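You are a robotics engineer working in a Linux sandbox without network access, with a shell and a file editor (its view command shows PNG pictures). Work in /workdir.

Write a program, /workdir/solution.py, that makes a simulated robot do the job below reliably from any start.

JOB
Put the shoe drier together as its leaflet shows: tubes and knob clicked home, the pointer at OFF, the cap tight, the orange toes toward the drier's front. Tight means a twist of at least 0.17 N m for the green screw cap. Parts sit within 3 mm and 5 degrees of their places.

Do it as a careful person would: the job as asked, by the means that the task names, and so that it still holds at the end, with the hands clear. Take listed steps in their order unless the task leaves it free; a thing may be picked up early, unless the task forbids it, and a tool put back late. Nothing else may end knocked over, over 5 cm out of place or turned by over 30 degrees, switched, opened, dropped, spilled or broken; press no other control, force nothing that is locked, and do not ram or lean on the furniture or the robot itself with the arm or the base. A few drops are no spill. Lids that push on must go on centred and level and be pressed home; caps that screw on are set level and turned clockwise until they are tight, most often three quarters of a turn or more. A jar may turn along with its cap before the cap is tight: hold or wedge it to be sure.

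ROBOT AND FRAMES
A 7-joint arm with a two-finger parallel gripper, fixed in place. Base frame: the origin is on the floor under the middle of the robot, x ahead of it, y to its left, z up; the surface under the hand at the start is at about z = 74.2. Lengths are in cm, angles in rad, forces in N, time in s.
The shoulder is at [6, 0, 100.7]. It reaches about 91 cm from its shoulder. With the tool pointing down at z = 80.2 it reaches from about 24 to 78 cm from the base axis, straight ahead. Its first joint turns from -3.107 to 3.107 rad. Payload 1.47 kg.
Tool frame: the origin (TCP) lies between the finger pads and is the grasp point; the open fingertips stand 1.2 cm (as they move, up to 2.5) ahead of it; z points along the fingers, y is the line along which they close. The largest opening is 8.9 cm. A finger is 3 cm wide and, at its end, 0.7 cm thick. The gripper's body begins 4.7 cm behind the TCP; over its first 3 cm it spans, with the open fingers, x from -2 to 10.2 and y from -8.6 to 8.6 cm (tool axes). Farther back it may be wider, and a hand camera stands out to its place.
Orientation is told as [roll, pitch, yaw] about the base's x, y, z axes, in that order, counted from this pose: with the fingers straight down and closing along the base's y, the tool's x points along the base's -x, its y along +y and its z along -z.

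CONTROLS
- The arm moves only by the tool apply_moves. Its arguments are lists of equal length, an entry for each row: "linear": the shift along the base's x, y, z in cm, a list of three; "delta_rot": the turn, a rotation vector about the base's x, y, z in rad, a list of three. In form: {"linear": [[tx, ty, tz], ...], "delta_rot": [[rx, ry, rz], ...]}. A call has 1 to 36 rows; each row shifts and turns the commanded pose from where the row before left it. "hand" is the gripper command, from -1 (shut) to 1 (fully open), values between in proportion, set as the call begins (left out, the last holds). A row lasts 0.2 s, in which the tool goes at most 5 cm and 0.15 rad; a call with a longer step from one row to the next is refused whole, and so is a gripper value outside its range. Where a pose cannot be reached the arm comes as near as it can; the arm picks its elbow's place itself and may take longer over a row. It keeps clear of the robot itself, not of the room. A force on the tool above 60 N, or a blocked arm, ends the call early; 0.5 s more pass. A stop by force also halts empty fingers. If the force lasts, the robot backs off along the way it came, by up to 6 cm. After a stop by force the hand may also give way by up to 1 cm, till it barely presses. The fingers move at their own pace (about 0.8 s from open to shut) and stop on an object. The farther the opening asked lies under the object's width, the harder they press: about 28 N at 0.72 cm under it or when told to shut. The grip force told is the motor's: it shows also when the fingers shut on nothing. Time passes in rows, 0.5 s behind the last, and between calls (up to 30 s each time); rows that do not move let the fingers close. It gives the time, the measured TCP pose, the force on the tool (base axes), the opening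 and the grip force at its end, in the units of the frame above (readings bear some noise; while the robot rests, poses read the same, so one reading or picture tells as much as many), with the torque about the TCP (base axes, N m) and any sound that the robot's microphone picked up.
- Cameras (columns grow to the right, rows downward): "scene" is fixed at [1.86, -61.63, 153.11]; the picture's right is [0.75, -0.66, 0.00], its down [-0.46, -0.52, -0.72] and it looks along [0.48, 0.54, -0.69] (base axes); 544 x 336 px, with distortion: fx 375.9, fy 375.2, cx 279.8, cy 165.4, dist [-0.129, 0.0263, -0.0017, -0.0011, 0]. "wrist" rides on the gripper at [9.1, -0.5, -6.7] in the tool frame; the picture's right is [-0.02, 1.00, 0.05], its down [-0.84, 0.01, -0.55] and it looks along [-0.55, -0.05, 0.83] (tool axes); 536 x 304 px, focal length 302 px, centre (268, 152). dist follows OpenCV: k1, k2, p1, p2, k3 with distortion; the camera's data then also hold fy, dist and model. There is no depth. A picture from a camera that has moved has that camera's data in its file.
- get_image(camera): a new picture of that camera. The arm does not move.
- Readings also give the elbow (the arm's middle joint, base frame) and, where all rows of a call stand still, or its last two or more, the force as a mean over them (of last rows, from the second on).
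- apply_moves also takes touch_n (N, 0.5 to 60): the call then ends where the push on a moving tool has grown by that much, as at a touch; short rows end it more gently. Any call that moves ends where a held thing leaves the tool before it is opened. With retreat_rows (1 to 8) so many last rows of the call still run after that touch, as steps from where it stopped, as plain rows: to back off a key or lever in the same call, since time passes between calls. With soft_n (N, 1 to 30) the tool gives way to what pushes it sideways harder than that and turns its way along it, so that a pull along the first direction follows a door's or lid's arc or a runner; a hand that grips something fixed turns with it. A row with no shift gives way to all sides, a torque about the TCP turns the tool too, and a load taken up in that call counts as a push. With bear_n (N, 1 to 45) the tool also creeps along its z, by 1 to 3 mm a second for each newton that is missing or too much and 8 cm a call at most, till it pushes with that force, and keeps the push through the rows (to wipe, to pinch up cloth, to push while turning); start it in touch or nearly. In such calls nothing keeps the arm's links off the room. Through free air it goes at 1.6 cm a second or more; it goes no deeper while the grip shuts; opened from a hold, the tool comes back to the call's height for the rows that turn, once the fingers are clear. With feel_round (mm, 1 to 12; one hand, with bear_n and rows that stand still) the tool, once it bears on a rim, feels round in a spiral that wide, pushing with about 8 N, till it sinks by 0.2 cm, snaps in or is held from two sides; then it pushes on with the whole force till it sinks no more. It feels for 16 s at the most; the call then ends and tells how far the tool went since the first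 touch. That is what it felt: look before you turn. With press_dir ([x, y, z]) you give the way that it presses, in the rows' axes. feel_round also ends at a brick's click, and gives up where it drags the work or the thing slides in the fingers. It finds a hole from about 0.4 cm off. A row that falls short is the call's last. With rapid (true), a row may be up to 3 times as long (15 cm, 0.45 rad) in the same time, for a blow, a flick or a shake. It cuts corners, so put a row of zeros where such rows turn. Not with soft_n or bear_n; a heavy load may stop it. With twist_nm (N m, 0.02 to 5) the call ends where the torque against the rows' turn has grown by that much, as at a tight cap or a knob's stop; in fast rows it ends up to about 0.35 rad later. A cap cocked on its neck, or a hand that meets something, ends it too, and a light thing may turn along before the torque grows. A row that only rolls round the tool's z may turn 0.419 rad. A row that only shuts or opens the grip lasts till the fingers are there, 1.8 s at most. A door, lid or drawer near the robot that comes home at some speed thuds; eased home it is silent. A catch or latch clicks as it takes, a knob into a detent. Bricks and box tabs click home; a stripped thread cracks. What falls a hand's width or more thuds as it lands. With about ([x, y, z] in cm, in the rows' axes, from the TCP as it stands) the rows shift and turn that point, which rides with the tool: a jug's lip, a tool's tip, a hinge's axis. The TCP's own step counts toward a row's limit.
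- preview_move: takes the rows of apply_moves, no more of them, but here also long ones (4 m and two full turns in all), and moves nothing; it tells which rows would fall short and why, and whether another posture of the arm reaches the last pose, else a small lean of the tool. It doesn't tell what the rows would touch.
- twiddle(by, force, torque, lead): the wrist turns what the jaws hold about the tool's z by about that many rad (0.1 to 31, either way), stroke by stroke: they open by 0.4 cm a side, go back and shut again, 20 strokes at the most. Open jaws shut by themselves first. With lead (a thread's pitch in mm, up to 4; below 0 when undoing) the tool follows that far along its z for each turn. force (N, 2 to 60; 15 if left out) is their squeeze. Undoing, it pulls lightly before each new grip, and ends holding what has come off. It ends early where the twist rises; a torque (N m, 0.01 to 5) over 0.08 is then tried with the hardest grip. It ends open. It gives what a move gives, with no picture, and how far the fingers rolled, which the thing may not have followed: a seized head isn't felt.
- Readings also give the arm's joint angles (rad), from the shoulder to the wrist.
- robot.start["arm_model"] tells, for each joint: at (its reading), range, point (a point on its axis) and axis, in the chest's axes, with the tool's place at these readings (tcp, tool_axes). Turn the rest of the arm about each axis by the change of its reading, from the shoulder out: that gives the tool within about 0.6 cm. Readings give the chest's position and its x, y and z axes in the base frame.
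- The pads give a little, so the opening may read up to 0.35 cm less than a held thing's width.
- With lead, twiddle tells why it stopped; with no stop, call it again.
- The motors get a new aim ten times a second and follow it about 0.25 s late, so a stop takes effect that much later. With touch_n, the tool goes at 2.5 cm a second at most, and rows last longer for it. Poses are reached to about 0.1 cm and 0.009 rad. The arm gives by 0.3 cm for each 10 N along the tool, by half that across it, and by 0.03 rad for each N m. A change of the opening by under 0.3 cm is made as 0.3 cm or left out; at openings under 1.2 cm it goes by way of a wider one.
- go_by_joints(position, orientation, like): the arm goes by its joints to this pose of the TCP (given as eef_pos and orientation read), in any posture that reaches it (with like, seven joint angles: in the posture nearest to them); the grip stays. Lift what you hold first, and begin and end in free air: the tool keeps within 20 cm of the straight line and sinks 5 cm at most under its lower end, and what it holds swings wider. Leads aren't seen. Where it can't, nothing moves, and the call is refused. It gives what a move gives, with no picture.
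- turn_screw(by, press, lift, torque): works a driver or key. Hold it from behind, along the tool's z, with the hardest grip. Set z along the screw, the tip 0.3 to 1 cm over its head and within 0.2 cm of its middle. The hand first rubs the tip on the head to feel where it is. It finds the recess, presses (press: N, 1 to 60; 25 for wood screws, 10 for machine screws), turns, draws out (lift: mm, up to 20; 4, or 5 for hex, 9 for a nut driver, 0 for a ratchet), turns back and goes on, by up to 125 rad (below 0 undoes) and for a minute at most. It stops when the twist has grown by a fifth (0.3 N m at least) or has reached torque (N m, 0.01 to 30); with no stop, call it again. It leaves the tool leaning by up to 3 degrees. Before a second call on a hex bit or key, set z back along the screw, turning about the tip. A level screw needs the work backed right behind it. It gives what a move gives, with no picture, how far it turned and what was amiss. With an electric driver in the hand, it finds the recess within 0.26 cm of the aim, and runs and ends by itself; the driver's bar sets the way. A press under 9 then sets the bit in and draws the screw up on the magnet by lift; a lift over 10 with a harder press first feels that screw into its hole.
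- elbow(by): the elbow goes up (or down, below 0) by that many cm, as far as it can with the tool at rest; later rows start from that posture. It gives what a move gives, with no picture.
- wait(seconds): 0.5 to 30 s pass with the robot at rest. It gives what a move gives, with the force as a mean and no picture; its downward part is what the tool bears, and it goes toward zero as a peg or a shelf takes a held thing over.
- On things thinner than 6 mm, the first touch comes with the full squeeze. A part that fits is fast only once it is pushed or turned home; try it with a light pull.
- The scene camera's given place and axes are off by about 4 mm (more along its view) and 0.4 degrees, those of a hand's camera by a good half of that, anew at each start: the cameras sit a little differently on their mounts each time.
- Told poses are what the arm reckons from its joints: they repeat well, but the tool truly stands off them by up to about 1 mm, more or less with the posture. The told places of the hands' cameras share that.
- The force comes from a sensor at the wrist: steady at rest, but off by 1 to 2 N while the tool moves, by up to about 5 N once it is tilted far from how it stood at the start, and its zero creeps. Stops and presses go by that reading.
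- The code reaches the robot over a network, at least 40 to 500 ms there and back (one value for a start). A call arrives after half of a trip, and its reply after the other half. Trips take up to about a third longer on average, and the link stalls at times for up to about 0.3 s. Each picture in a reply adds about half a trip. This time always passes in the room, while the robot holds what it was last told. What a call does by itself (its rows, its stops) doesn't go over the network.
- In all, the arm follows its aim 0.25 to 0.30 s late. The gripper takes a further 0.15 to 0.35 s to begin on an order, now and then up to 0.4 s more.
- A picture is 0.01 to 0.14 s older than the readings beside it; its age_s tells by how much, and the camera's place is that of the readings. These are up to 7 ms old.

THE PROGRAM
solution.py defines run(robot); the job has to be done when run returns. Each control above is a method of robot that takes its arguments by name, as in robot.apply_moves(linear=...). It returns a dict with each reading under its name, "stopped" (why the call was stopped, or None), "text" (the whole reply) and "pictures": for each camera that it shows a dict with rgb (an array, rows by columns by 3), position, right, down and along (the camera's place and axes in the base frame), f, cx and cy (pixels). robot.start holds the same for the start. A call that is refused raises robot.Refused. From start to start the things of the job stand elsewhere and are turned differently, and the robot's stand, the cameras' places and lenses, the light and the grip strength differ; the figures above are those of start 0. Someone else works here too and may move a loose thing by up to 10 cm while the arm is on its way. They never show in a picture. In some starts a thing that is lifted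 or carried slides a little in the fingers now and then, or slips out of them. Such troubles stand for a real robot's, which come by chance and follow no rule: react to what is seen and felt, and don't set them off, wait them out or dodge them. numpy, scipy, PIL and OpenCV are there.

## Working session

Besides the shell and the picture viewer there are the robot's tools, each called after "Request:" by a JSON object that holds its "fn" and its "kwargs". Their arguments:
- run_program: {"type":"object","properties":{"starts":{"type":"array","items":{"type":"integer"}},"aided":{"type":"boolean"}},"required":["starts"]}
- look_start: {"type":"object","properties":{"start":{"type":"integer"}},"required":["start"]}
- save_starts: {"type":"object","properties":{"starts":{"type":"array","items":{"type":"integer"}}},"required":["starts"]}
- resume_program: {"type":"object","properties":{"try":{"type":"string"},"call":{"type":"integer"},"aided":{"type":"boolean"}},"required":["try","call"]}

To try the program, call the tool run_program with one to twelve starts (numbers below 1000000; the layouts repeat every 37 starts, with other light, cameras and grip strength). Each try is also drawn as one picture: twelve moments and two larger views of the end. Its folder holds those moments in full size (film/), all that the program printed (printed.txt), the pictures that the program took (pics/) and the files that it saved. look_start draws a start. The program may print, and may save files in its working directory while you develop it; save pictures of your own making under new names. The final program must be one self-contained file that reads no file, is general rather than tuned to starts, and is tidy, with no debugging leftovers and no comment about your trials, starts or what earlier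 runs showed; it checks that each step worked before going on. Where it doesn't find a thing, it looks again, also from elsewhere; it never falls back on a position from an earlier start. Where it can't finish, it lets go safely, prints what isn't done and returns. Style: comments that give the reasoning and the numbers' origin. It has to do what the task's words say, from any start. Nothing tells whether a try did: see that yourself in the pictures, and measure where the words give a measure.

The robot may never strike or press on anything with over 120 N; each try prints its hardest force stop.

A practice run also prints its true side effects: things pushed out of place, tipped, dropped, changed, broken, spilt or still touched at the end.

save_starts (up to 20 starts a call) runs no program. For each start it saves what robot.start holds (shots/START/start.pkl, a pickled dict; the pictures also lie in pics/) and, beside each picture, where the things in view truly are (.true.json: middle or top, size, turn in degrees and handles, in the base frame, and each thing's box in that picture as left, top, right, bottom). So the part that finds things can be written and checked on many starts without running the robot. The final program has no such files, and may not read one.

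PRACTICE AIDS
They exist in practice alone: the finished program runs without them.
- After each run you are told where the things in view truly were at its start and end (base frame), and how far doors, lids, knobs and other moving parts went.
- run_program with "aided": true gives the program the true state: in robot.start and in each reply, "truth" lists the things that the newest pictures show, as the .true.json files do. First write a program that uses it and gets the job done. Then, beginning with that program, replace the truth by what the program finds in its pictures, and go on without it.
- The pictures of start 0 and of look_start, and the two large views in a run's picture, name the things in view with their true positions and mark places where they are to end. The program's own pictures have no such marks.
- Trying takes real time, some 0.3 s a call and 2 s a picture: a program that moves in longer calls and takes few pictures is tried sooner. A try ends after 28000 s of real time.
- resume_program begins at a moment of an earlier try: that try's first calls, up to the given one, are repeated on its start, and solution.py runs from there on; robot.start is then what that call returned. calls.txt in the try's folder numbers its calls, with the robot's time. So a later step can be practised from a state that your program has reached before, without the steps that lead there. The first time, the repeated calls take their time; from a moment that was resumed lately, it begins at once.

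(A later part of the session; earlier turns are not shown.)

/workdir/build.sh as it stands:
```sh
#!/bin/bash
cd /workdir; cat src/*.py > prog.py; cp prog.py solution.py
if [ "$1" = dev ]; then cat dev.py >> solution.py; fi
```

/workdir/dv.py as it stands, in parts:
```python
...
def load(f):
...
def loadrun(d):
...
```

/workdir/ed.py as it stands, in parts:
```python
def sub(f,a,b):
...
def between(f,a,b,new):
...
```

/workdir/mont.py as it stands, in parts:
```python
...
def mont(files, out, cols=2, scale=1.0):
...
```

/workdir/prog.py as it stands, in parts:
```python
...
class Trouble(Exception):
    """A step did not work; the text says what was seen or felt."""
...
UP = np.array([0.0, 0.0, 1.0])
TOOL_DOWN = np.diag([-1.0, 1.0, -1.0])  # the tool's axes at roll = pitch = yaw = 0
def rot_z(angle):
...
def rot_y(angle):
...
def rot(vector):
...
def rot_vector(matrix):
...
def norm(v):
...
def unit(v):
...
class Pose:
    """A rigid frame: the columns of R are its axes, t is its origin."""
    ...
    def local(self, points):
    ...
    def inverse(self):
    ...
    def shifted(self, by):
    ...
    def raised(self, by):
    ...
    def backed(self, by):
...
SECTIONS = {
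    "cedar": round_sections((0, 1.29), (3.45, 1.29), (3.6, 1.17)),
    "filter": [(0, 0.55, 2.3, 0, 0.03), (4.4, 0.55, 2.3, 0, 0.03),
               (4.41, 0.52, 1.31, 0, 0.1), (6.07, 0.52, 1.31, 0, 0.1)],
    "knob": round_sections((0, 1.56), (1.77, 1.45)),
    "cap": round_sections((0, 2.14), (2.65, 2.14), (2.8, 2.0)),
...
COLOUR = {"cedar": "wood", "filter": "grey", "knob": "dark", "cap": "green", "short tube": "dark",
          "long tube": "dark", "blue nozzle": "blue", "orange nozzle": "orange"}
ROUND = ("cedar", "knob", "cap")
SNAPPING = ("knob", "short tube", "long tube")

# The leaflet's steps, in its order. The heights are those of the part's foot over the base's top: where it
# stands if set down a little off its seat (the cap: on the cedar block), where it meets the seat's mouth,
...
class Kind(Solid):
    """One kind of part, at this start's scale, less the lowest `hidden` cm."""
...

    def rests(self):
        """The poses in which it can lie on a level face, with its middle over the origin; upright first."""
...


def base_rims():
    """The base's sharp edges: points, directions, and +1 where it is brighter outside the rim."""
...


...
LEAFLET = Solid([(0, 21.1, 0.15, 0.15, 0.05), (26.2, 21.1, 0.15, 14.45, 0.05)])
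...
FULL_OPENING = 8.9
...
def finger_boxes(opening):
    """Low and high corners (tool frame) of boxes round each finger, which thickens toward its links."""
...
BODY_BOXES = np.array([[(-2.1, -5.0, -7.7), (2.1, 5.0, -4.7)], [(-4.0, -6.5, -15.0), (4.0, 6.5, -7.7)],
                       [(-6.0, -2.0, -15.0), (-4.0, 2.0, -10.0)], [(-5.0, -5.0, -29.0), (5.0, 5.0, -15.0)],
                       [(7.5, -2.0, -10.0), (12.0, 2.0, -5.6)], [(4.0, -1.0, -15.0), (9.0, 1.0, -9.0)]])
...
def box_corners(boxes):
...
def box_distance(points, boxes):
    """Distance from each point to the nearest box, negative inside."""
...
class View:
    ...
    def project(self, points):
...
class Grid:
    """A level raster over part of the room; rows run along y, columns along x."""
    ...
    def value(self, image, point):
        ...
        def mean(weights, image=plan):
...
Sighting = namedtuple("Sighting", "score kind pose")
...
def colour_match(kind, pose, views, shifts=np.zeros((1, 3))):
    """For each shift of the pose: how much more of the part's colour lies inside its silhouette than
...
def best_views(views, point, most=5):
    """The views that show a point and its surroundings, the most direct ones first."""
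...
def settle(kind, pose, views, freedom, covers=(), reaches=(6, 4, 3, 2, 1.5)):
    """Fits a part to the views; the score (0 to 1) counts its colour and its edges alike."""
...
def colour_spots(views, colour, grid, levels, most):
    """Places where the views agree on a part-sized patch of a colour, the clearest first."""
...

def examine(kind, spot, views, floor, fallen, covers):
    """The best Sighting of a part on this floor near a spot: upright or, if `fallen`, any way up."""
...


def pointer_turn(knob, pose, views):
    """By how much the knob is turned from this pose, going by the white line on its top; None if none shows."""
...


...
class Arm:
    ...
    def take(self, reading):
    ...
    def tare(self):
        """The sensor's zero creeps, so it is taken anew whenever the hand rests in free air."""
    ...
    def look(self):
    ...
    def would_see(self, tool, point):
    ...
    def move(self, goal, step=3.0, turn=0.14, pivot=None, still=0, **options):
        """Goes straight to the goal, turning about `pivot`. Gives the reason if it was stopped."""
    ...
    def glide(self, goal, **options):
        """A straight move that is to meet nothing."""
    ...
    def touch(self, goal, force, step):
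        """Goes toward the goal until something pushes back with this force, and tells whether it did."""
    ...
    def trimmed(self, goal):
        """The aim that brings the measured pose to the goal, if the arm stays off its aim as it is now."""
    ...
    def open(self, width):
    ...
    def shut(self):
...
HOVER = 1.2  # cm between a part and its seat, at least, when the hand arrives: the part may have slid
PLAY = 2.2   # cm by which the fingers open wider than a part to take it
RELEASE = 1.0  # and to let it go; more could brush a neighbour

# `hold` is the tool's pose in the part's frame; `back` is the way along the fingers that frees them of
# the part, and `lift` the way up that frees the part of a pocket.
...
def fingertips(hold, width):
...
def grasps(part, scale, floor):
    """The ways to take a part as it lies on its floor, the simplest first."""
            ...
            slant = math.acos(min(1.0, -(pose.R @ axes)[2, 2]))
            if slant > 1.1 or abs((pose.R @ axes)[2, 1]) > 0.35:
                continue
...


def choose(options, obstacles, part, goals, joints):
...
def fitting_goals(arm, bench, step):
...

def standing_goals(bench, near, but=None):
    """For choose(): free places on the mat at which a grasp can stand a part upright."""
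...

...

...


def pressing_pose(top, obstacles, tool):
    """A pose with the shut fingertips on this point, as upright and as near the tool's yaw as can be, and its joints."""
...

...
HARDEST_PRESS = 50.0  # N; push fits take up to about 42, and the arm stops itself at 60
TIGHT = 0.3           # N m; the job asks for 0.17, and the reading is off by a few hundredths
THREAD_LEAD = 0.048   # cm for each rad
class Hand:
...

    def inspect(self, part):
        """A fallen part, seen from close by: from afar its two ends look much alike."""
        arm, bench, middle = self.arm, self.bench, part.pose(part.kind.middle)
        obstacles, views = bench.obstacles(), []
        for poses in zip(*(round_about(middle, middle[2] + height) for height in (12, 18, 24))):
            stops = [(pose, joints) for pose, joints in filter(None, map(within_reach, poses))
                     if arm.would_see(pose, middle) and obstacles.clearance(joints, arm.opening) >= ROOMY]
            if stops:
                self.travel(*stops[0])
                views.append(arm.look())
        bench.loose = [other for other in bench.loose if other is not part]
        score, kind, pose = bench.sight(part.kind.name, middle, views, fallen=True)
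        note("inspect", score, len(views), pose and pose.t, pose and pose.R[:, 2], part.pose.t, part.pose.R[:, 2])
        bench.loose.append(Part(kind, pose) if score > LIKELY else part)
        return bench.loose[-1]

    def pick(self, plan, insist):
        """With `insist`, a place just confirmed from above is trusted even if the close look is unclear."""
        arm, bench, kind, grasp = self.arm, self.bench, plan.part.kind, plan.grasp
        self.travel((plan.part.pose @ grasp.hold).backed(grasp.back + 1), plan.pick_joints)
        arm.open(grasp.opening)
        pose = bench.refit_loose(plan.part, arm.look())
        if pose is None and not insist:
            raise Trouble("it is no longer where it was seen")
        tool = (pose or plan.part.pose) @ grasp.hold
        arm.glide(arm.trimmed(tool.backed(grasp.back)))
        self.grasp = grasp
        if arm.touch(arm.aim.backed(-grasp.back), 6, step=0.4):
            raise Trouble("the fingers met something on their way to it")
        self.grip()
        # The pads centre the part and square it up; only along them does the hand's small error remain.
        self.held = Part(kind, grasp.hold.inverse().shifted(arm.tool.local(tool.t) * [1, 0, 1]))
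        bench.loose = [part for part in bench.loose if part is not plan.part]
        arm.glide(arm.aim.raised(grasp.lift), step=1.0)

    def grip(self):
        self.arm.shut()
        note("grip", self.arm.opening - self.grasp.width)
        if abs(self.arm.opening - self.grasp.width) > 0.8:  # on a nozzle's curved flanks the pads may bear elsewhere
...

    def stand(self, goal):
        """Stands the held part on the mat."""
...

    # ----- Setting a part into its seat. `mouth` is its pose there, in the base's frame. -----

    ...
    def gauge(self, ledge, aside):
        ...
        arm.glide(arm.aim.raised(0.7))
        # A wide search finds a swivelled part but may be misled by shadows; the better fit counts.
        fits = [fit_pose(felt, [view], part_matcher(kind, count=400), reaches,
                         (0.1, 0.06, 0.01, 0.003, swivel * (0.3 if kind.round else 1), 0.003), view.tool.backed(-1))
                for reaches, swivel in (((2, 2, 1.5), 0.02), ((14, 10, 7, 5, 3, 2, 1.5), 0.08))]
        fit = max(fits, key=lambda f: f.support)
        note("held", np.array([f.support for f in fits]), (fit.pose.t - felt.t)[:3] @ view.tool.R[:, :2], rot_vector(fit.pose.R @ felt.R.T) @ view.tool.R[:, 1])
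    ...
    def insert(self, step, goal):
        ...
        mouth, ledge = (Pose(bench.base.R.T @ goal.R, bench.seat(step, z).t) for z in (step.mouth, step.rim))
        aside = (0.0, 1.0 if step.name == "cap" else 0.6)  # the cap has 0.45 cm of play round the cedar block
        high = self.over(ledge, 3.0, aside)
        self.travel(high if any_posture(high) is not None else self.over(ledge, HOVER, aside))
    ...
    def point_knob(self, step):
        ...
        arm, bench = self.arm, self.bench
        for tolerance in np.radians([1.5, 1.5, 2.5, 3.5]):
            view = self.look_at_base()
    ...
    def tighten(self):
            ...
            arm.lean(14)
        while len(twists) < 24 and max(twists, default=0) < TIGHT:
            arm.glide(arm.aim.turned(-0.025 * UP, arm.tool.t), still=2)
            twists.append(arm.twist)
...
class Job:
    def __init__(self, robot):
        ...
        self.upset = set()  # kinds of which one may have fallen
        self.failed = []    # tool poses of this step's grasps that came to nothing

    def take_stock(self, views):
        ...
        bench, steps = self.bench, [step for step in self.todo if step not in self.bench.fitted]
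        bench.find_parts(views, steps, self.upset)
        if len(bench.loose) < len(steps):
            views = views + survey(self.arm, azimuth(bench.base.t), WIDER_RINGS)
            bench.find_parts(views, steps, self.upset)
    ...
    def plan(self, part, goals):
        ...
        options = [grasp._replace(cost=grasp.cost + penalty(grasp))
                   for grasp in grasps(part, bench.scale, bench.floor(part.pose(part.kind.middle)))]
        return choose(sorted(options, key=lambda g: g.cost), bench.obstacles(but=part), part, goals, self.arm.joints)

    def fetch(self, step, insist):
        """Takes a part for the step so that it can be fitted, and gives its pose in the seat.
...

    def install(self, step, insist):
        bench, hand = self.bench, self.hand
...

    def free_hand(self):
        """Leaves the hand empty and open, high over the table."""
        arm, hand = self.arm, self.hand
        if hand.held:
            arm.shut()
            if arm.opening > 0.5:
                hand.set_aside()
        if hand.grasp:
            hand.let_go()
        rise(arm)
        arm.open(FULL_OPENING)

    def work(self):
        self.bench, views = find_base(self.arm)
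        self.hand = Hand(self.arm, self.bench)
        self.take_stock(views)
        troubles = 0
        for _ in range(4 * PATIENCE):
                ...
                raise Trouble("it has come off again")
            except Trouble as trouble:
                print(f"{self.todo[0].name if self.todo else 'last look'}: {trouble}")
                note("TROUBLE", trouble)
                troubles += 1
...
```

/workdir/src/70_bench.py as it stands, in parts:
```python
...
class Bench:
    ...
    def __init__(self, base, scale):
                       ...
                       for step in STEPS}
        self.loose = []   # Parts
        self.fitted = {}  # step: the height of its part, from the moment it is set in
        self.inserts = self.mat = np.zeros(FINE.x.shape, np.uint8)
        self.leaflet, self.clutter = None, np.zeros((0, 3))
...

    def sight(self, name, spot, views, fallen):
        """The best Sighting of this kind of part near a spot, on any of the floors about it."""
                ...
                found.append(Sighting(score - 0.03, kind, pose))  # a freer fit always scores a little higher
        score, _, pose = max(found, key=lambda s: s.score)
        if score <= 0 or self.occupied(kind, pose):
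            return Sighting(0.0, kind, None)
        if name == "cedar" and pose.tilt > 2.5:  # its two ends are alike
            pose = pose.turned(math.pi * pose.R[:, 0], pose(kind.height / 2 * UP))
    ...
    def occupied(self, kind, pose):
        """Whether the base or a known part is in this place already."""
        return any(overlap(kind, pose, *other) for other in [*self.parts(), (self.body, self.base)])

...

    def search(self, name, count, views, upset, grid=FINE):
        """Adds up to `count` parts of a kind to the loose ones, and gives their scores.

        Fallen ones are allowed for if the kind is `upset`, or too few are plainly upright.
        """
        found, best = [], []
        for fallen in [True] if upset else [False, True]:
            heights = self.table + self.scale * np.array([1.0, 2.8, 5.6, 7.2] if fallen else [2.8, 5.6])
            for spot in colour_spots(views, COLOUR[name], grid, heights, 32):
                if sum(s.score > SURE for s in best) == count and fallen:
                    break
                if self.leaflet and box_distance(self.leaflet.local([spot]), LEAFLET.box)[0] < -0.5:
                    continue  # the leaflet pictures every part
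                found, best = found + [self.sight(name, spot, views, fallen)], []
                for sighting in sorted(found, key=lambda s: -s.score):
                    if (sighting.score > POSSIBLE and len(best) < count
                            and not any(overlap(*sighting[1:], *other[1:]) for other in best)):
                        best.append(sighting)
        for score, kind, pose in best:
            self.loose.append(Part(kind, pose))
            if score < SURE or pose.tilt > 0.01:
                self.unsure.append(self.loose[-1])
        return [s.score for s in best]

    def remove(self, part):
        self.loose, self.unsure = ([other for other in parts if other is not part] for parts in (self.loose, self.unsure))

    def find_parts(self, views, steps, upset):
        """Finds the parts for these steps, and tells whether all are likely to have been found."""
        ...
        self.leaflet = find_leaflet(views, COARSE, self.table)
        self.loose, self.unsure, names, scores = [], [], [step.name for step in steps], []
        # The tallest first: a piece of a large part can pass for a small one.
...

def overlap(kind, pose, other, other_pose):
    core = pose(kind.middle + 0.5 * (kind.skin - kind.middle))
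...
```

```bash
cd /workdir; cat ed.py nt.sh st.py; cat t15.py t19.py t11.py; cat dv.py; ls runs | tail -30
```

```text
def sub(f,a,b):
    f='src/'+f+'.py'; s=open(f).read(); assert s.count(a)==1,(f,a,s.count(a)); open(f,'w').write(s.replace(a,b))
def between(f,a,b,new):
    f='src/'+f+'.py'; s=open(f).read(); assert s.count(a)==1,(f,a,s.count(a)); i=s.index(a); j=s.index(b,i+1) if b else len(s); open(f,'w').write(s[:i]+new+s[j:])
#!/bin/bash
# compact notes of a run
grep '^#' runs/$1/trace.txt | grep -vE '^# base (0\.[7-9]|1\.)' | sed -E 's/^# //; s/ +/ /g; s/\[ /[/g; s/ \]/]/g; s/([0-9]\.[0-9][0-9])[0-9]+/\1/g; s/np.float64//g; s/^stock.*/stock/; s/^REFUSED ([a-z_]+).*/REFUSED \1/; s/([^0-9])0\./\1./g' | tr '\n' '|' | sed 's/|PLAN/\nPLAN/g'; echo
import sys,glob,re,numpy as np
np.set_printoptions(precision=2,suppress=True,linewidth=200)
num=lambda s:[float(x) for x in re.findall(r'-?\d+\.?\d*(?:e-?\d+)?',s)]
for d in sorted(glob.glob(f'runs/{sys.argv[1]}*')):
    L=[l[2:].strip() for l in open(d+'/trace.txt') if l[0]=='#']; out=[]; cur='';ns=0; ptr=[]
    def flush():
        if ns>1: out.append(f'{cur}:sinks{ns}')
    for l in L:
        v=num(l)
        if l.startswith('PLAN'):
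            flush(); ns=0; cur=l[5:8]
            if 'False' in l or v[0]>4 or abs(v[2])>20: out.append(f'{cur}:{"stage" if "False" in l else "plan"} c{v[0]:.1f} l{v[2]:.0f}')
        elif l.startswith('sink'): ns+=1
        elif l.startswith('base') and v[0]<0.72: out.append(f'{cur}:base{v[0]:.2f}')
        elif l.startswith('refit') and (v[0]<0.62 or np.hypot(v[1],v[2])>0.3): out.append(f'{cur}:refit{v[0]:.2f}/{np.hypot(v[1],v[2]):.1f}')
        elif l.startswith('touch') and abs(v[0])>0.3: out.append(f'{cur}:slid{v[0]:.1f}')
        elif l.startswith('held') and (max(v[:2])<0.7 or abs(v[2])>.25 or abs(v[4])>.05): out.append(f'{cur}:held{max(v[:2]):.2f},{v[2]:.2f},{v[4]:.2f}')
        elif l.startswith('in seat') and v[0]<0.65: out.append(f'{cur}:seat{v[0]:.2f}')
        elif l.startswith('grip') and abs(v[0])>0.45: out.append(f'{cur}:grip{v[0]:.2f}')
        elif l.startswith('pressed') and (v[2]>40 or 'snap' not in l): out.append(f'{cur}:press{v[2]:.0f}')
        elif l.startswith('twists'): out.append(f'tw{len(v)}:{np.array(v[-3:])}')
        elif l.startswith('pointer'): out.append('p%.1f'%(v or [99])[0])
        elif l.startswith('top') and cur=='cap': out.append('top%.2f'%v[0])
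        elif l.startswith('TROUBLE'): out.append('T!')
        elif l.startswith('REFUSED'): out.append('REF')
        elif l.startswith('cpu'): out.append('cpu%.0f'%v[0])
    flush(); print(d[9:],' '.join(out))
from dv import *
import prog
from multiprocessing import Pool
def first(d):
    if d.startswith('runs/007'): return load(d+'/log.pkl')
    R=loadrun(d[5:]); r=[x for x in R if x.base][0]; T={}
    for x in R[:21]:
        for t in x.truth or []: T[t['name'],tuple(t['centre'])]=t
    return [x.v for x in R[2:21]],None,r.base,r.k,list(T.values())
def one(f):
    V,lens,B,k,T=first(f); b=Bench(B,k); S=[]
    old=b.sight
    def ap(*a):
        S.append(old(*a)); return S[-1]
    b.sight=ap; t0=time.process_time()
    b.find_parts(V,STEPS,set()); del b.sight; t1=time.process_time()-t0; b.map_clutter(V)
    good={};fp=[]
    for s in S:
        if not s.score: continue
        tt=[i for i,t in enumerate(T) if NAMES.get(t['name'])==s.kind.name and norm(truepose(t,k).t-s.pose.t)<.6 and s.pose.tilt<.3]
        if tt: good[tt[0]]=max(good.get(tt[0],(0,))[0],s.score),s.kind.name
        elif s.score>.55: fp.append((round(s.score,2),s.kind.name[:3]))
    ok=sum(any(NAMES.get(t['name'])==p.kind.name and norm(truepose(t,k).t-p.pose.t)<.6 for t in T) for p in b.loose)
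    a=Arm.__new__(Arm); a.eye=V[0]; a.eye.colours={}; a.mount=a.eye.tool.inverse()@a.eye.told; a.joints=np.zeros(7)
    pickle.dump((b,a,T),open('v/b_'+f[5:]+'.pkl','wb'))
    return f'{f[5:]} {len(b.loose)}/{ok} {t1:.0f}s '+' '.join('%s %.2f'%(n[:3],s) for s,n in sorted(good.values())[:2])+' FP '+' '.join('%s %.2f'%(n,s) for s,n in sorted(fp)[::-1][:2])
if __name__=='__main__':
    F={f.split('start')[1]:f for f in sorted(sum((glob.glob('runs/'+a+'*') for a in sys.argv[1:]),[]))}
    with Pool(2) as p: print('\n'.join(p.map(one,F.values(),1)))
from dv import *
from multiprocessing import Pool
def one(f):
    b,a,T=pickle.load(open(f,'rb')); out=[]; t0=time.process_time()
    def plan(part,goals): return choose(sorted(grasps(part,b.scale,b.floor_under(part)),key=lambda g:g.cost),b.obstacles(but=part),part,goals,a.joints)
    for s in STEPS:
        parts=[p for p in b.loose if p.kind.name==s.name]
        P=[p for p in (plan(p,fitting_goals(a,b,s)) for p in parts) if p]; tag=''
        if not P or min(p.cost for p in P)>4:
            if P: p=min(P,key=lambda p:p.cost); tag='(direct c%.1f l%d)'%(p.cost,np.degrees(p.grasp.lean))
            Q=[p for p in (plan(p,standing_goals(b,p.pose.t,but=p)) for p in parts) if p]
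            if Q: P=Q; tag+='stage'
        if not P: out.append(s.name[:3]+' NONE'); part=parts[0]
        else:
            p=min(P,key=lambda p:p.cost); part=p.part
            if tag or abs(p.grasp.lean)>.3 or p.grasp.cost>1.9: out.append('%s %s c%.1f/%.1f l%d'%(s.name[:3],tag,p.cost,p.grasp.cost,np.degrees(p.grasp.lean)))
        b.loose=[x for x in b.loose if x is not part]; b.fitted[s]=s.home
    return f'{f[8:-4]} {time.process_time()-t0:.0f}s '+' | '.join(out)
F={f.split('start')[1]:f for f in sorted(glob.glob('v/b_*.pkl'))}
with Pool(2) as p: print('\n'.join(p.map(one,F.values(),1)))
from dv import *
R=loadrun(sys.argv[1])
ims=[]
for i in map(int,sys.argv[2:]):
    im=R[i].v.raw[...,::-1].copy(); cv2.putText(im,str(i),(3,16),0,.6,(0,0,255),2); ims.append(im)
mont(ims,'v/a.png',3,1.0)
from prog import *
import pickle,glob,time,json,sys
from mont import mont
np.set_printoptions(precision=3,suppress=True,linewidth=200)
def overlay(v,pts,size=440,pad=15,txt='',cols=((0,255,255),(255,0,255),(0,255,0))):
    if not isinstance(pts,list): pts=[pts]
    U=[v.project(p) for p in pts]; u=np.concatenate(U).clip(0,[535,303]); lo=np.maximum(u.min(0).astype(int)-pad,0); hi=u.max(0).astype(int)+pad
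    im=v.raw[lo[1]:hi[1],lo[0]:hi[0],::-1]; z=size/max(im.shape)
    im=cv2.resize(im,None,fx=z,fy=z,interpolation=cv2.INTER_CUBIC)
    for u,c in zip(U,cols):
        for q in (u-lo+.5)*z-.5: cv2.circle(im,(int(q[0]*16),int(q[1]*16)),12,c,-1,cv2.LINE_AA,4)
    cv2.putText(im,txt,(3,14),0,.5,(0,0,255),1)
    return im
def load(f):
    L=pickle.load(open(f,'rb')); lens=Lens(); e,R,t,k=pickle.load(open(f[:-7]+'cal.pkl','rb')); lens.error=e
    V=[View(p,lens,tool_pose(r),r['gripper_width']) for _,p,r,_ in L]
    balance(V,Pose(R,t),k)
    T={}
    for l in L:
        for x in l[3]: T[x['name'],tuple(x['centre'])]=x
    return V,lens,Pose(R,t),k,list(T.values())
NAMES={'cedar scent block':'cedar','air filter':'filter','black timer knob':'knob','green screw cap':'cap','short air tube':'short tube','long air tube':'long tube','blue glove nozzle':'blue nozzle','orange shoe nozzle':'orange nozzle'}
def truepose(t,k):
    R=rot_z(np.radians(t['yaw'])); c=np.r_[t['centre'][:2],t['foot_top_z'][0]]
    if 'orange' in t['name']: c+=R@[0,1.25*k,0]
    return Pose(R,c)
class Rec: pass
def loadrun(d):
    L=pickle.load(open(f'runs/{d}/log.pkl','rb')); lens=Lens(); e=[l['lens'] for l in L if l['lens']][-1]; lens.error,lens.gain=e; out=[]
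    k=[l['base'][2] for l in L if l['base']][-1]; K={n:Kind(n,k) for n in SECTIONS}
    for i,l in enumerate(L):
        r=Rec(); p=dict(l['pic']); p['rgb']=cv2.imdecode(p['rgb'],1); r.i=i; r.n=l['n']; r.k=k; r.K=K; r.reading=l['reading']; r.truth=l['truth']
        r.v=View(p,Lens()) if p['rgb'].shape[0]==336 else View(p,lens,camera_pose(p)@camera_pose(L[0]['pic']).inverse()@tool_pose(L[0]['reading']),l['reading']['gripper_width'])
        r.held=l['held'] and Part(K[l['held'][0]],Pose(*l['held'][1:])); r.base=l['base'] and Pose(*l['base'][:2]); r.parts=[Part(K[n],Pose(R,t)) for n,R,t in l['parts'] or []]
        out.append(r)
    return out
def rebuild(d,sel,upset=(),R=None):
    R=R or loadrun(d); rs=R[sel]; r=rs[-1]; r=r if r.base else [x for x in R if x.base][0]; b=Bench(r.base,r.k)
    for s in STEPS:
        if any(k.name==s.name and norm(r.base.local(p.t)[:2]-np.array(s.place)*r.k)<0.5 for k,p in r.parts): b.fitted[s]=s.home
    V=[x.v for x in rs if x.v.tool is not None]
    b.find_parts(V,[s for s in STEPS if s not in b.fitted],set(upset)); b.map_clutter(V)
    a=Arm.__new__(Arm); a.eye=R[0].v; a.mount=a.eye.tool.inverse()@a.eye.told; a.joints=np.array(rs[-1].reading['joint angles'])
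    return b,a,V
def planview(b,z=5,lo=(-10,-60),hi=(100,90)):
    im=np.zeros((int((hi[1]-lo[1])*z),int((hi[0]-lo[0])*z),3),np.uint8); o=b.obstacles()
    for p,be in sorted(zip(o.points.tolist(),o.berth),key=lambda t:t[0][2]):
        h=int(60+(p[2]-b.table)*6.5); cv2.circle(im,(int((p[0]-lo[0])*z),int((p[1]-lo[1])*z)),3 if be else 1,(0,h//2,h) if be else (h,h,0),-1)
    return im
007_start21
007_start24
007_start3
007_start34
007_start4
007_start5
007_start6
007_start8
008_start13
008_start2
008_start21
008_start24
009_start13
009_start2
009_start21
009_start24
010_start13
010_start2
010_start21
010_start6
011_start0
011_start1
011_start10
011_start3
011_start4
011_start5
011_start6
011_start7
011_start8
011_start9
```

```bash
cd /workdir && python3 st.py 011 | cut -c1-420 && cat > e1.py <<'EOF'
from ed import *
# ---- shapes: attitudes
between('20_shapes','    def rests(self):','def base_rims','''    def resting(self, turn):
        """The pose in which, turned like this, it touches z = 0 with its middle over the origin."""
        return Pose(turn, -np.r_[(turn @ self.middle)[:2], (self.vertices @ turn[2]).min()])

    def attitudes(self, state):
        """Its resting poses, but for their yaw, if it is UPRIGHT, LYING on any other face, or PROPPED up."""
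        if state == UPRIGHT:
            return [self.resting(np.eye(3))]
        if state == LYING:
            planes = ConvexHull(self.vertices - self.middle).equations
            downs = [plane[:3] for plane in sorted(planes, key=lambda p: -p[3])
                     if (planes[:, :3] @ (-plane[3] * plane[:3]) + planes[:, 3]).max() < 1e-3]
        else:
            downs = [-(rot_z(side) @ rot_y(tilt))[:, 2] for side in np.radians(range(0, 360, 90))
                     for tilt in np.radians([30, 60, 120, 150])]
        twins = np.linspace(0, 2 * math.pi, 24 if self.round else 2 if self.two_way else 1, endpoint=False)
        known, poses = [-UP], []
        for down in downs:
            if all(rot_z(turn) @ down @ other < 0.9 for other in known for turn in twins):
                axis = np.cross(down, -UP)
                known.append(down)
                poses.append(self.resting(rot(unit(axis + [1e-6, 0, 0]) * math.atan2(norm(axis), -down[2]))))
        return poses


''')
sub('20_shapes','SNAPPING = ("knob", "short tube", "long tube")\n','SNAPPING = ("knob", "short tube", "long tube")\nUPRIGHT, LYING, PROPPED = range(3)\n')
between('50_finding','def examine(','def pointer_turn','''def examine(kind, spot, views, floor, state, covers):
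    """The best Sighting of a part in this state, on this floor near a spot."""
    views = best_views(views, spot)
    if len(views) < 2:  # a single view cannot tell a part from its picture on the leaflet
        return Sighting(0.0, kind, None)
    spread = 2.0 if state == UPRIGHT else max(2.0, 0.4 * kind.height)
    steps = np.linspace(-spread, spread, 2 * int(spread / 0.3) + 1)
    shifts = np.array(list(itertools.product(steps, steps, [0])))
    guesses = []
    for attitude in kind.attitudes(state):
        on_end = abs(attitude.R[2, 2]) > 0.99
        turn = 1 if on_end and kind.round else 180 if on_end and kind.two_way else 360
        tries = []
        for yaw in np.radians(np.arange(0, turn, 20 if on_end else 10)):
            pose = Pose(rot_z(yaw), np.r_[spot[:2], floor]) @ attitude
            scores = colour_match(kind, pose, views, shifts)
            tries.append((scores.max(), pose.shifted(shifts[scores.argmax()])))
        tries.sort(key=lambda t: -t[0])
        # The best yaw, and the best one well apart from it: the ends of a part are easily confused.
        guesses += tries[:1] + [t for t in tries if norm(rot_vector(t[1].R @ tries[0][1].R.T)) > 1][:1]
    best = max(score for score, _ in guesses)
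    freedom = (1, 1, 0.05, 0, 0, 0.3) if state == UPRIGHT else (1, 1, 0.5, 0.15, 0.15, 0.3)
    fits = [settle(kind, pose, views, freedom, covers) for score, pose in guesses if score > max(0.25, best - 0.12)]
    score, _, pose = max(fits, key=lambda s: s.score, default=Sighting(0.0, kind, None))
    return Sighting(score - 0.03 * state, kind, pose)  # a freer search always scores a little higher


''')
sub('70_bench','''        self.loose = []   # Parts
        self.fitted = {}  # step''','''        self.loose = []      # Parts
        self.unsure = set()  # those that need a close look before they are taken
        self.fitted = {}     # step''')
between('70_bench','    def sight(','        score, _, pose = max(found','''    def sight(self, name, spot, views, states):
        """The best Sighting of this kind of part near a spot, on any of the floors about it."""
        kind, found = self.kinds[name], []
        floors = {self.floor(spot + (x, y, 0)) for x, y in itertools.product((-3.5, 0, 3.5), repeat=2)}
        for floor, state in itertools.product(floors, states):
            covers = self.parts() + ([(self.body, self.base)] if floor < self.base.t[2] and state != PROPPED else [])
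            shown = self.packed[name] if floor == self.insert_top and state == UPRIGHT else kind
            found.append(examine(shown, spot, views, floor, state, covers))
''')
between('70_bench','    def search(','    def find_parts','''    def search(self, name, count, views, upset, grid=FINE):
        """Adds up to `count` parts of a kind to the loose ones, and gives their scores.

        Fallen ones are allowed for if the kind is `upset`, or too few are plainly upright.
        """
        found, best = [], []
        for states in ([] if upset else [[UPRIGHT]]) + [[UPRIGHT, LYING], [PROPPED]]:
            heights = self.table + self.scale * np.array([2.8, 5.6] if states == [UPRIGHT] else [1.0, 2.8, 5.6, 7.2])
            for spot in colour_spots(views, COLOUR[name], grid, heights, 32):
                if sum(s.score > SURE for s in best) == count and states != [UPRIGHT]:
                    break
                if self.leaflet and gap(spot, LEAFLET, self.leaflet) < -0.5:
                    continue  # the leaflet pictures every part
                doubtful = [s[1:] for s in best if s.score < SURE]
                if PROPPED in states and all(gap(spot, *near) > 5 for near in [(self.body, self.base), *doubtful]):
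                    continue
                found, best = found + [self.sight(name, spot, views, states)], []
                for sighting in sorted(found, key=lambda s: -s.score):
                    if (sighting.score > POSSIBLE and len(best) < count
                            and not any(overlap(*sighting[1:], *other[1:]) for other in best)):
                        best.append(sighting)
        self.loose += [Part(kind, pose) for _, kind, pose in best]
        self.unsure |= {Part(kind, pose) for score, kind, pose in best if score < SURE or pose.tilt > 0.01}
        return [s.score for s in best]

''')
sub('70_bench','self.loose, self.unsure, names, scores = [], [], [step','self.loose, names, scores = [], [step')
sub('70_bench','def overlap(kind','''def gap(point, solid, pose):
    return box_distance(pose.local([point]), solid.box)[0]


def overlap(kind''')
s=open('src/70_bench.py').read()
s=s.replace('gap(point, solid, pose)','distance_to(point, solid, pose)').replace('gap(spot, ','distance_to(spot, ')
s=s.replace('''                doubtful = [s[1:] for s in best if s.score < SURE]
                if PROPPED in states and all(distance_to(spot, *near) > 5 for near in [(self.body, self.base), *doubtful]):
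''','''                places = [(self.body, self.base), *(s[1:] for s in best if s.score < SURE)]
                if PROPPED in states and all(distance_to(spot, *place) > 5 for place in places):
''')
open('src/70_bench.py','w').write(s)

# ---- grasps
between('80_grasps','def standing_goals','def pressing_pose','''def resting_goals(bench, part, lying=False):
    """For choose(): free places on the mat at which a grasp can stand a part upright, or lay it on its side."""
    kind, spots = part.kind, bench.free_spots(part.pose.t, but=part)
    places = [(cost, Pose(rot_z(yaw), spot)) for cost, spot in spots for yaw in np.radians(range(0, 360, 45))]

    def goals(grasp):
        hand = box_corners(np.r_[finger_boxes(grasp.width), finger_boxes(grasp.opening), BODY_BOXES])
        for turn in (math.pi / 2, -math.pi / 2) if lying else (0.0,):
            rest = kind.resting(rot(turn * grasp.hold.R[:, 1]))
            tool = rest @ grasp.hold
            # A squat part can be let fall the last few mm, if a fingertip meets the mat first.
            fall = max(0.0, 0.12 - tool(hand)[:, 2].min())
            if -tool.R[2, 2] > math.cos(STEEPEST) and fall <= (0.5 if kind.round else 0.0):
                return [(cost + 8 * fall, place @ rest, 2.0) for cost, place in places]
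        return []

    return goals


def drag_plan(bench, part):
    """For a hemmed-in part: the pose and joints with the shut fingertips on its back, and the shift that
    draws it into the open. None if there is no room even for that."""
    obstacles, skin, middle = bench.obstacles(but=part), part.pose(part.kind.skin), part.pose(part.kind.middle)
    back = np.r_[middle[:2], skin[norm((skin - middle)[:, :2]) < 2.4, 2].max()]
    walls = cKDTree(obstacles.points[obstacles.points[:, 2] > skin[:, 2].min() + 0.5, :2])
    options = []
    for heading, length in itertools.product(np.radians(range(0, 360, 20)), (3.0, 6.0)):
        shift = length * rot_z(heading)[:, 0]
        gaps = [walls.query((skin + share * shift)[:, :2])[0].min() for share in np.linspace(0, 1, 7)]
        floor = bench.floor(middle + shift)
        if (min(gaps) < min(gaps[0], 1.0) or floor != bench.floor_under(part)
                or floor == bench.table and not FINE.value(bench.mat, middle + 1.5 * shift)):
            continue
        for lean, turn in itertools.product((0.0, 0.25, 0.5, 0.75), np.radians(range(0, 360, 90))):
            axes = rot_z(heading) @ rot_y(lean) @ rot_z(turn) @ TOOL_DOWN
            tips = fingertips(Pose(axes, np.zeros(3)), 0.0)
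            tool = Pose(axes, back - tips[tips[:, 2] < tips[:, 2].min() + 0.01].mean(0))
            options.append((2 * lean - min(gaps[-1], 5.0), tool, shift))
    for _, tool, shift in sorted(options, key=lambda option: option[0]):
        way = obstacles.corridor([tool.raised(HOVER), tool, tool.shifted(shift)], 0.0)
        if way:
            return tool, way[1], shift
    return None


''')
sub('80_grasps','if slant > 1.1 or','if slant > STEEPEST or')
sub('80_grasps','RELEASE = 1.0  # and to let it go; more could brush a neighbour\n','RELEASE = 1.0  # and to let it go; more could brush a neighbour\nSTEEPEST = 1.1  # rad from the vertical; slanted farther, the wrist comes too near the table\n')

# ---- hand
between('88_hand','    def inspect(','    def pick(','''    def inspect(self, part):
        """Looks for a loose part anew, from close by: from afar the two ends of a fallen one look much alike."""
        arm, bench, middle = self.arm, self.bench, part.pose(part.kind.middle)
        obstacles, views = bench.obstacles(), []
        for poses in zip(*(round_about(middle, middle[2] + height) for height in (14, 19, 24, 30))):
            stops = [(pose, joints) for pose, joints in filter(None, map(within_reach, poses))
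                     if arm.would_see(pose, middle) and obstacles.clearance(joints, FULL_OPENING) >= ROOMY]
            if stops:
                self.travel(*stops[0])
                arm.open(FULL_OPENING)
                views.append(arm.look())
        bench.loose.remove(part)
        scores = bench.search(part.kind.name, 1, views, True, Grid(middle - 8, middle + 8, FINE.cell))
        note("inspect", scores, len(views), scores and (bench.loose[-1].pose.t, bench.loose[-1].pose.R[:, 2]), part.pose.t, part.pose.R[:, 2])
        if len(views) < 2:  # it cannot be seen any better than it was
            bench.loose.append(part)
        elif max(scores, default=0) < LIKELY:
            bench.mistaken.append(part)
            raise Trouble("from close by, it is not where it seemed to be")
        bench.unsure.discard(bench.loose[-1])

    def drag(self, part, tool, joints, shift):
        """Draws a part along its floor under the shut fingertips."""
        arm, bench = self.arm, self.bench
        arm.shut()
        self.travel(tool.raised(HOVER), joints)
        arm.glide(arm.trimmed(arm.aim), still=2)
        arm.tare()
        if not arm.touch(arm.aim.raised(-HOVER - 1), 3, step=0.15):
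            raise Trouble("it was not felt under the fingertips")
        arm.lean(6)
        arm.move(arm.aim.shifted(shift), step=0.4, touch_n=15)
        arm.glide(arm.aim.backed(3), step=1.0)
        bench.loose.remove(part)
        bench.loose.append(Part(part.kind, part.pose.shifted(shift)))
        bench.unsure.add(bench.loose[-1])

''')
sub('88_hand','bench.loose = [part for part in bench.loose if part is not plan.part]','bench.loose.remove(plan.part)')
between('88_hand','    def stand(self','    # ----- Setting a part','''    def put_down(self, goal):
        """Sets the held part down on the mat."""
        arm, part = self.arm, Part(self.held.kind, goal)
        self.travel(goal.raised(2) @ self.held.pose.inverse())
        if not arm.touch(arm.aim.raised(-3), 3, step=0.2):
            raise Trouble("the mat was not felt under it")
        self.bench.loose.append(part)
        self.bench.unsure.add(part)  # it may roll or tip as it is let go
        self.let_go()

    def set_aside(self):
        """Draws the held part out of wherever it is, and puts it on a free place."""
        arm, bench, hold = self.arm, self.bench, self.held.pose.inverse()
        arm.move(arm.aim.raised(5), step=1.0)
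        obstacles, options = bench.obstacles(), []
        for lying in (False, True):
            for cost, goal, drop in resting_goals(bench, self.in_hand(), lying)(self.grasp):
                tool = goal @ hold
                way = obstacles.corridor([tool.raised(drop), tool, tool.backed(self.grasp.back)], arm.opening + RELEASE)
                if way:
                    options.append((cost + way[0] + 10 * lying, goal))
        if not options:
            raise Trouble("there is no free place to put it")
        self.put_down(min(options, key=lambda option: option[0])[1])

''')
sub('88_hand','''        # A wide search finds a swivelled part but may be misled by shadows; the better fit counts.
''','''        # A wide search finds a swivelled part but may be misled by shadows: it counts only if it is plainly better.
''')
sub('88_hand','fit = max(fits, key=lambda f: f.support)','fit = fits[1] if fits[1].support > fits[0].support + 0.08 else fits[0]')
sub('88_hand','''        aside = (0.0, 1.0 if step.name == "cap" else 0.6)  # the cap has 0.45 cm of play round the cedar block
''','''        # A dark foot is held toward the camera, so that it shows against the white top and not against its hole.
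        # The cap has 0.45 cm of play round the cedar block.
        aside = (0.9 if step.rim == 0 else 0.0, 1.0 if step.name == "cap" else 0.6)
''')
sub('88_hand','[1.5, 1.5, 2.5, 3.5]','[2, 2, 3, 3.5]')
sub('88_hand','TIGHT = 0.3           # N m; the job asks for 0.17, and the reading is off by a few hundredths','TIGHT = 0.45          # N m; the job asks for 0.17, and the seal alone can rub with 0.3 before the cap is down')
sub('88_hand','len(twists) < 24','len(twists) < 40')
sub('88_hand','-0.025 * UP','-0.015 * UP')
sub('70_bench','        self.fitted = {}     # step','        self.mistaken = []   # what a close look showed not to be a part\n        self.fitted = {}     # step')
sub('70_bench','''        """Whether the base or a known part is in this place already."""
        return any(overlap(kind, pose, *other) for other in [*self.parts(), (self.body, self.base)])''','''        """Whether the base or a known part is in this place already."""
        return any(overlap(kind, pose, *other) for other in [*self.parts(), (self.body, self.base)])''')
sub('70_bench','''        if name == "cedar" and pose.tilt > 2.5:''','''        score -= 0.08 * sum(other.kind is kind and overlap(kind, pose, *other) for other in self.mistaken)
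        if name == "cedar" and pose.tilt > 2.5:''')

# ---- job
sub('90_job','''        bench.find_parts(views, steps, self.upset)
        if len(bench.loose) < len(steps):
''','''        if not bench.find_parts(views, steps, self.upset):
''')
sub('90_job','bench.floor(part.pose(part.kind.middle))','bench.floor_under(part)')
between('90_job','    def fetch(','    def install(','''    def take(self, plan, insist):
        note("PLAN", plan.part.kind.name, plan.goal.t[2] > self.bench.table + 1.7 and plan.goal.tilt < 1, plan.cost, plan.grasp.cost, np.degrees(plan.grasp.lean))
        self.failed.append(plan.part.pose @ plan.grasp.hold)
        self.hand.pick(plan, insist)

    def rearrange(self, parts, insist):
        """Stands one of these parts up on a free place; failing that, lays or drags it where it is easier to take."""
        for lying, part in itertools.product((False, True), parts):
            plan = self.plan(part, resting_goals(self.bench, part, lying))
            if plan:
                self.take(plan, insist)
                return self.hand.put_down(plan.goal)
        for part in parts:
            plan = drag_plan(self.bench, part)
            if plan:
                note("DRAG", plan[2], plan[0].R[:, 2])
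                return self.hand.drag(part, *plan)
        raise Trouble("there is no way to take it")

    def fetch(self, step, insist):
        """Takes a part for the step so that it can be fitted, and gives its pose in the seat.

        One that has fallen over, stands far out or is hemmed in is rearranged first.
        """
        bench = self.bench
        for _ in range(10):
            parts = sorted((part for part in bench.loose if part.kind.name == step.name), key=lambda p: p.pose.tilt)
            if not parts:
                raise Trouble("it is not to be seen")
            unsure, goals = [part for part in parts if part in bench.unsure], fitting_goals(self.arm, bench, step)
            plans = [self.plan(part, goals) for part in parts if part.pose.tilt < 0.3 and part not in unsure]
            if any(plans):
                plan = min(filter(None, plans), key=lambda p: p.cost)
                self.take(plan, insist)
                return plan.goal
            if unsure:
                self.hand.inspect(unsure[0])
            else:
                self.rearrange(parts, insist)
        raise Trouble("there is no grasp that reaches its seat")

''')
EOF
python3 e1.py && ./build.sh && python3 -c "import prog" && grep -n "tilt" src/*.py
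```

```text
start0 ced:held0.99,-0.03,-0.06 fil:sinks2 p-0.3 tw12:[0.15 0.15 0.34] top-0.01 ora:refit0.07/0.1 T! ora:seat0.00 REF cpu62
start1 ced:refit0.04/0.6 T! ced:stage c2.3 l15 fil:held0.91,0.38,0.07 fil:held0.88,-0.58,-0.08 fil:sinks25 p-0.5 tw14:[0.07 0.29 1.03] top0.05 blu:grip0.48 blu:grip0.48 ora:held1.00,-0.11,-0.06 cpu45
start10 fil:held0.68,0.41,0.09 fil:held0.74,-0.67,-0.07 fil:sinks10 kno:refit0.01/0.1 T! kno:seat0.14 p3.7 p-3.5 p-0.0 cap:stage c2.1 l-15 cap:slid-0.5 tw14:[0.18 0.18 0.71] top-0.01 lon:slid0.5 blu:slid0.3 ora:held0.98,-0.08,-0.07 cpu56
start3 p-1.6 p-1.8 p1.2 tw11:[0.19 0.28 0.9 ] top0.03 blu:grip0.50 blu:grip0.55 blu:sinks3 ora:refit0.56/0.0 cpu61
start4 T! :seat0.62 T! :seat0.62 fil:sinks3 p-0.2 tw12:[0.27 0.29 0.31] top-0.08 sho:sinks2 lon:sinks2 T! blu:seat0.01 T! blu:seat0.01 T! blu:seat0.01 T! blu:seat0.01 T! blu:seat0.01 T! blu:seat0.01 T! cpu184
start5 ced:held0.99,-0.10,-0.05 fil:held0.65,-0.15,-0.03 fil:seat0.64 fil:sinks4 p-1.8 p1.3 tw14:[0.2  0.29 0.87] top0.07 blu:sinks2 blu:plan c2.2 l30 blu:grip0.73 blu:sinks3 cpu40 ora:sinks2
start6 ced:stage c2.5 l-15 fil:sinks3 p10.7 p-0.2 cap:refit0.59/0.1 tw13:[0.21 0.23 0.68] top0.04 T! lon:seat0.38 T! lon:seat0.36 T! lon:seat0.37 T! lon:seat0.38 T! lon:seat0.38 T! cpu728
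start7 ced:stage c3.1 l-22 T! fil:sinks2 p-0.8 tw12:[0.15 0.17 0.38] top0.08 cap:sinks2 sho:sinks6 blu:grip0.52 T! blu:seat0.00 T! blu:seat0.00 T! blu:seat0.00 T! blu:seat0.00 T! blu:seat0.00 T! cpu87
start8 fil:sinks2 p2.6 p-2.3 p2.3 tw14:[0.21 0.21 0.54] top0.02 sho:sinks3 blu:grip0.56 cpu30 ora:sinks2
start9 fil:held0.64,0.07,0.02 fil:sinks3 p0.3 tw14:[0.23 0.25 0.6 ] top-0.07 lon:sinks3 blu:grip0.47 ora:sinks4 ora:held0.95,-0.10,-0.06 cpu24 ora:sinks2
src/10_geometry.py:93:    def tilt(self):
src/20_shapes.py:166:            downs = [-(rot_z(side) @ rot_y(tilt))[:, 2] for side in np.radians(range(0, 360, 90))
src/20_shapes.py:167:                     for tilt in np.radians([30, 60, 120, 150])]
src/70_bench.py:78:        upright = known.tilt < 0.3
src/70_bench.py:97:        if name == "cedar" and pose.tilt > 2.5:  # its two ends are alike
src/70_bench.py:141:        self.unsure |= {Part(kind, pose) for score, kind, pose in best if score < SURE or pose.tilt > 0.01}
src/80_grasps.py:38:    fallen, lift = pose.tilt > 0.3, max(3.0, floor + 1.5 - pose.t[2])
src/90_job.py:23:        note("stock", [(k.name, p.t.round(1).tolist(), round(p.tilt, 1)) for k, p in bench.loose])
src/90_job.py:77:        note("PLAN", plan.part.kind.name, plan.goal.t[2] > self.bench.table + 1.7 and plan.goal.tilt < 1, plan.cost, plan.grasp.cost, np.degrees(plan.grasp.lean))
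src/90_job.py:102:            parts = sorted((part for part in bench.loose if part.kind.name == step.name), key=lambda p: p.pose.tilt)
src/90_job.py:106:            plans = [self.plan(part, goals) for part in parts if part.pose.tilt < 0.3 and part not in unsure]
```

```bash
cd /workdir && cat > e2.py <<'EOF'
from ed import *
sub('88_hand','''        self.bench.unsure.add(part)  # it may roll or tip as it is let go
''','''        if goal.tilt > 0.3:
            self.bench.unsure.add(part)  # it may roll as it is let go
''')
sub('88_hand','''    # ----- Setting a part''','''    def leave_here(self):
        """The last resort: the held part is lowered onto whatever is under it, so that it does not fall."""
        arm = self.arm
        arm.move(arm.aim.raised(self.bench.table - arm.aim.t[2]), step=0.4, touch_n=3)
        self.let_go()

    # ----- Setting a part''')
between('90_job','    def free_hand(','    def work(','''    def free_hand(self):
        """Leaves the hand empty and open, high over the table."""
        arm, hand = self.arm, self.hand
        try:
            if hand.held:
                arm.shut()
                if arm.opening > 0.5:
                    hand.set_aside()
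        except self.mishaps:
            if hand.held and arm.opening > 0.5:
                hand.leave_here()
        if hand.grasp:
            hand.let_go()
        rise(arm)
        arm.open(FULL_OPENING)

''')
sub('90_job','''        self.failed = []    # tool''','''        # A fit to a picture that shows too little can fail numerically; that too is a reason to look again.
        self.mishaps = (Trouble, robot.Refused, ValueError, IndexError, cv2.error)
        self.failed = []    # tool''')
sub('90_job','''            except Trouble as trouble:
                print(f"''','''            except self.mishaps as trouble:
                print(f"''')
sub('90_job','''    except Trouble as trouble:
        print(trouble)''','''    except job.mishaps as trouble:
        print(trouble)''')
sub('90_job','note("TROUBLE", trouble)','note("TROUBLE", trouble if isinstance(trouble, Trouble) else __import__("traceback").format_exc()[-600:])')
EOF
python3 e2.py && ./build.sh && cat > t20.py <<'EOF'
# planning coverage for fallen parts in free space
from dv import *
b,a,T=pickle.load(open('v/b_011_start3.pkl','rb'))
def plan(part,goals): return choose(sorted(grasps(part,b.scale,b.floor_under(part)),key=lambda g:g.cost),b.obstacles(but=part),part,goals,a.joints)
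spot=b.free_spots(b.base.t)[0][1]; print(spot)
for s in (0.92,1.08):
  b.scale=s
  for name in SECTIONS:
    k=Kind(name,s); out=[]
    for at in k.attitudes(LYING):
        r=''
        for yaw in (0,1.6,3.1,4.7):
            part=Part(k,Pose(rot_z(yaw),spot)@at)
            p=plan(part,resting_goals(b,part))
            r+='S%.0f'%p.cost if p else 'l' if plan(part,resting_goals(b,part,True)) else '-'
        out.append('%s %s'%((-at.R[2]).round(1),r))
    print(s,name,len(k.attitudes(PROPPED)),' | '.join(out))
EOF
time python3 t20.py
```

```text
[ 61.5  -14.5   73.09]
0.92 cedar 4 [-1.   0.1 -0. ] lS6lS4 | [-0. -0.  1.] ----
0.92 filter 8 [-1. -0. -0.] llll | [-0. -1. -0.] S3lS2l | [-0. -0.  1.] ----
0.92 knob 4 [-0. -0.  1.] ---- | [1.  0.1 0.1] llll
0.92 cap 4 [-0. -0.  1.] llll | [ 1.   0.1 -0. ] lS5lS3
0.92 short tube 8 [-0.  1. -0.] S7lS7l | [ 1. -0. -0.] lS4S7S4 | [-0. -0.  1.] llll
0.92 long tube 8 [-0. -1. -0.] llS7S7 | [-1. -0. -0.] S4S6lS4 | [-0. -0.  1.] llll
0.92 blue nozzle 8 [0.  1.  0.2] llll | [ 1. -0. -0.] lS3S5S3 | [-0. -0.  1.] llll
0.92 orange nozzle 16 [0.  0.8 0.6] llll | [-0.  -1.  -0.3] S1S3S3S3 | [ 1.  -0.  -0.1] lS8lS7 | [-1.  -0.  -0.1] lS7lS6 | [ 0.7 -0.7 -0.2] ---- | [-0.7 -0.7 -0.2] ----
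1.08 cedar 4 [ 1.   0.1 -0. ] lS5lS3 | [-0. -0.  1.] ----
1.08 filter 8 [-1. -0. -0.] lS8lS9 | [-0. -1. -0.] S4lS2S5 | [-0. -0.  1.] llll
1.08 knob 4 [-0. -0.  1.] -l-- | [0.5 0.8 0.1] llll
1.08 cap 4 [-0. -0.  1.] llll | [-1.   0.1 -0. ] lS4lS4
1.08 short tube 8 [-0. -1. -0.] S6lS7S6 | [-1. -0. -0.] S4S3lS4 | [-0. -0.  1.] llll
1.08 long tube 8 [-0. -1. -0.] lllS8 | [-1. -0. -0.] S5llS6 | [-0. -0.  1.] llll
1.08 blue nozzle 8 [0.  1.  0.2] llll | [-1. -0. -0.] S5S3lS3 | [-0. -0.  1.] llll
1.08 orange nozzle 16 [0.  0.8 0.6] llll | [-0.  -1.  -0.3] S1S1S4S2 | [ 1.  -0.  -0.1] lS8lS7 | [-1.  -0.  -0.1] lS7lS5 | [ 0.7 -0.7 -0.2] ---- | [-0.7 -0.7 -0.2] ----
real	0m37.466s
user	0m37.386s
sys	0m0.240s
```

```bash
cd /workdir && cat > t21.py <<'EOF'
from dv import *
ims=[]
for run in ('011_start8','011_start9'):
  R=loadrun(run)
  for name in ('cedar','knob','cap'):
    rs=[r for r in R if r.held and r.held.kind.name==name]
    r=rs[1]; p=r.v.tool@r.held.pose
    u=r.v.project(p(r.held.kind.vertices)); lo=np.maximum(u.min(0).astype(int)-15,0); hi=u.max(0).astype(int)+15
    im=r.v.raw[lo[1]:hi[1],lo[0]:hi[0],::-1]; ims.append(cv2.resize(im,(380,380),interpolation=cv2.INTER_CUBIC))
mont(ims,'v/a.png',3,1.0)
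EOF
python3 t21.py
```

```text
(no output)
```

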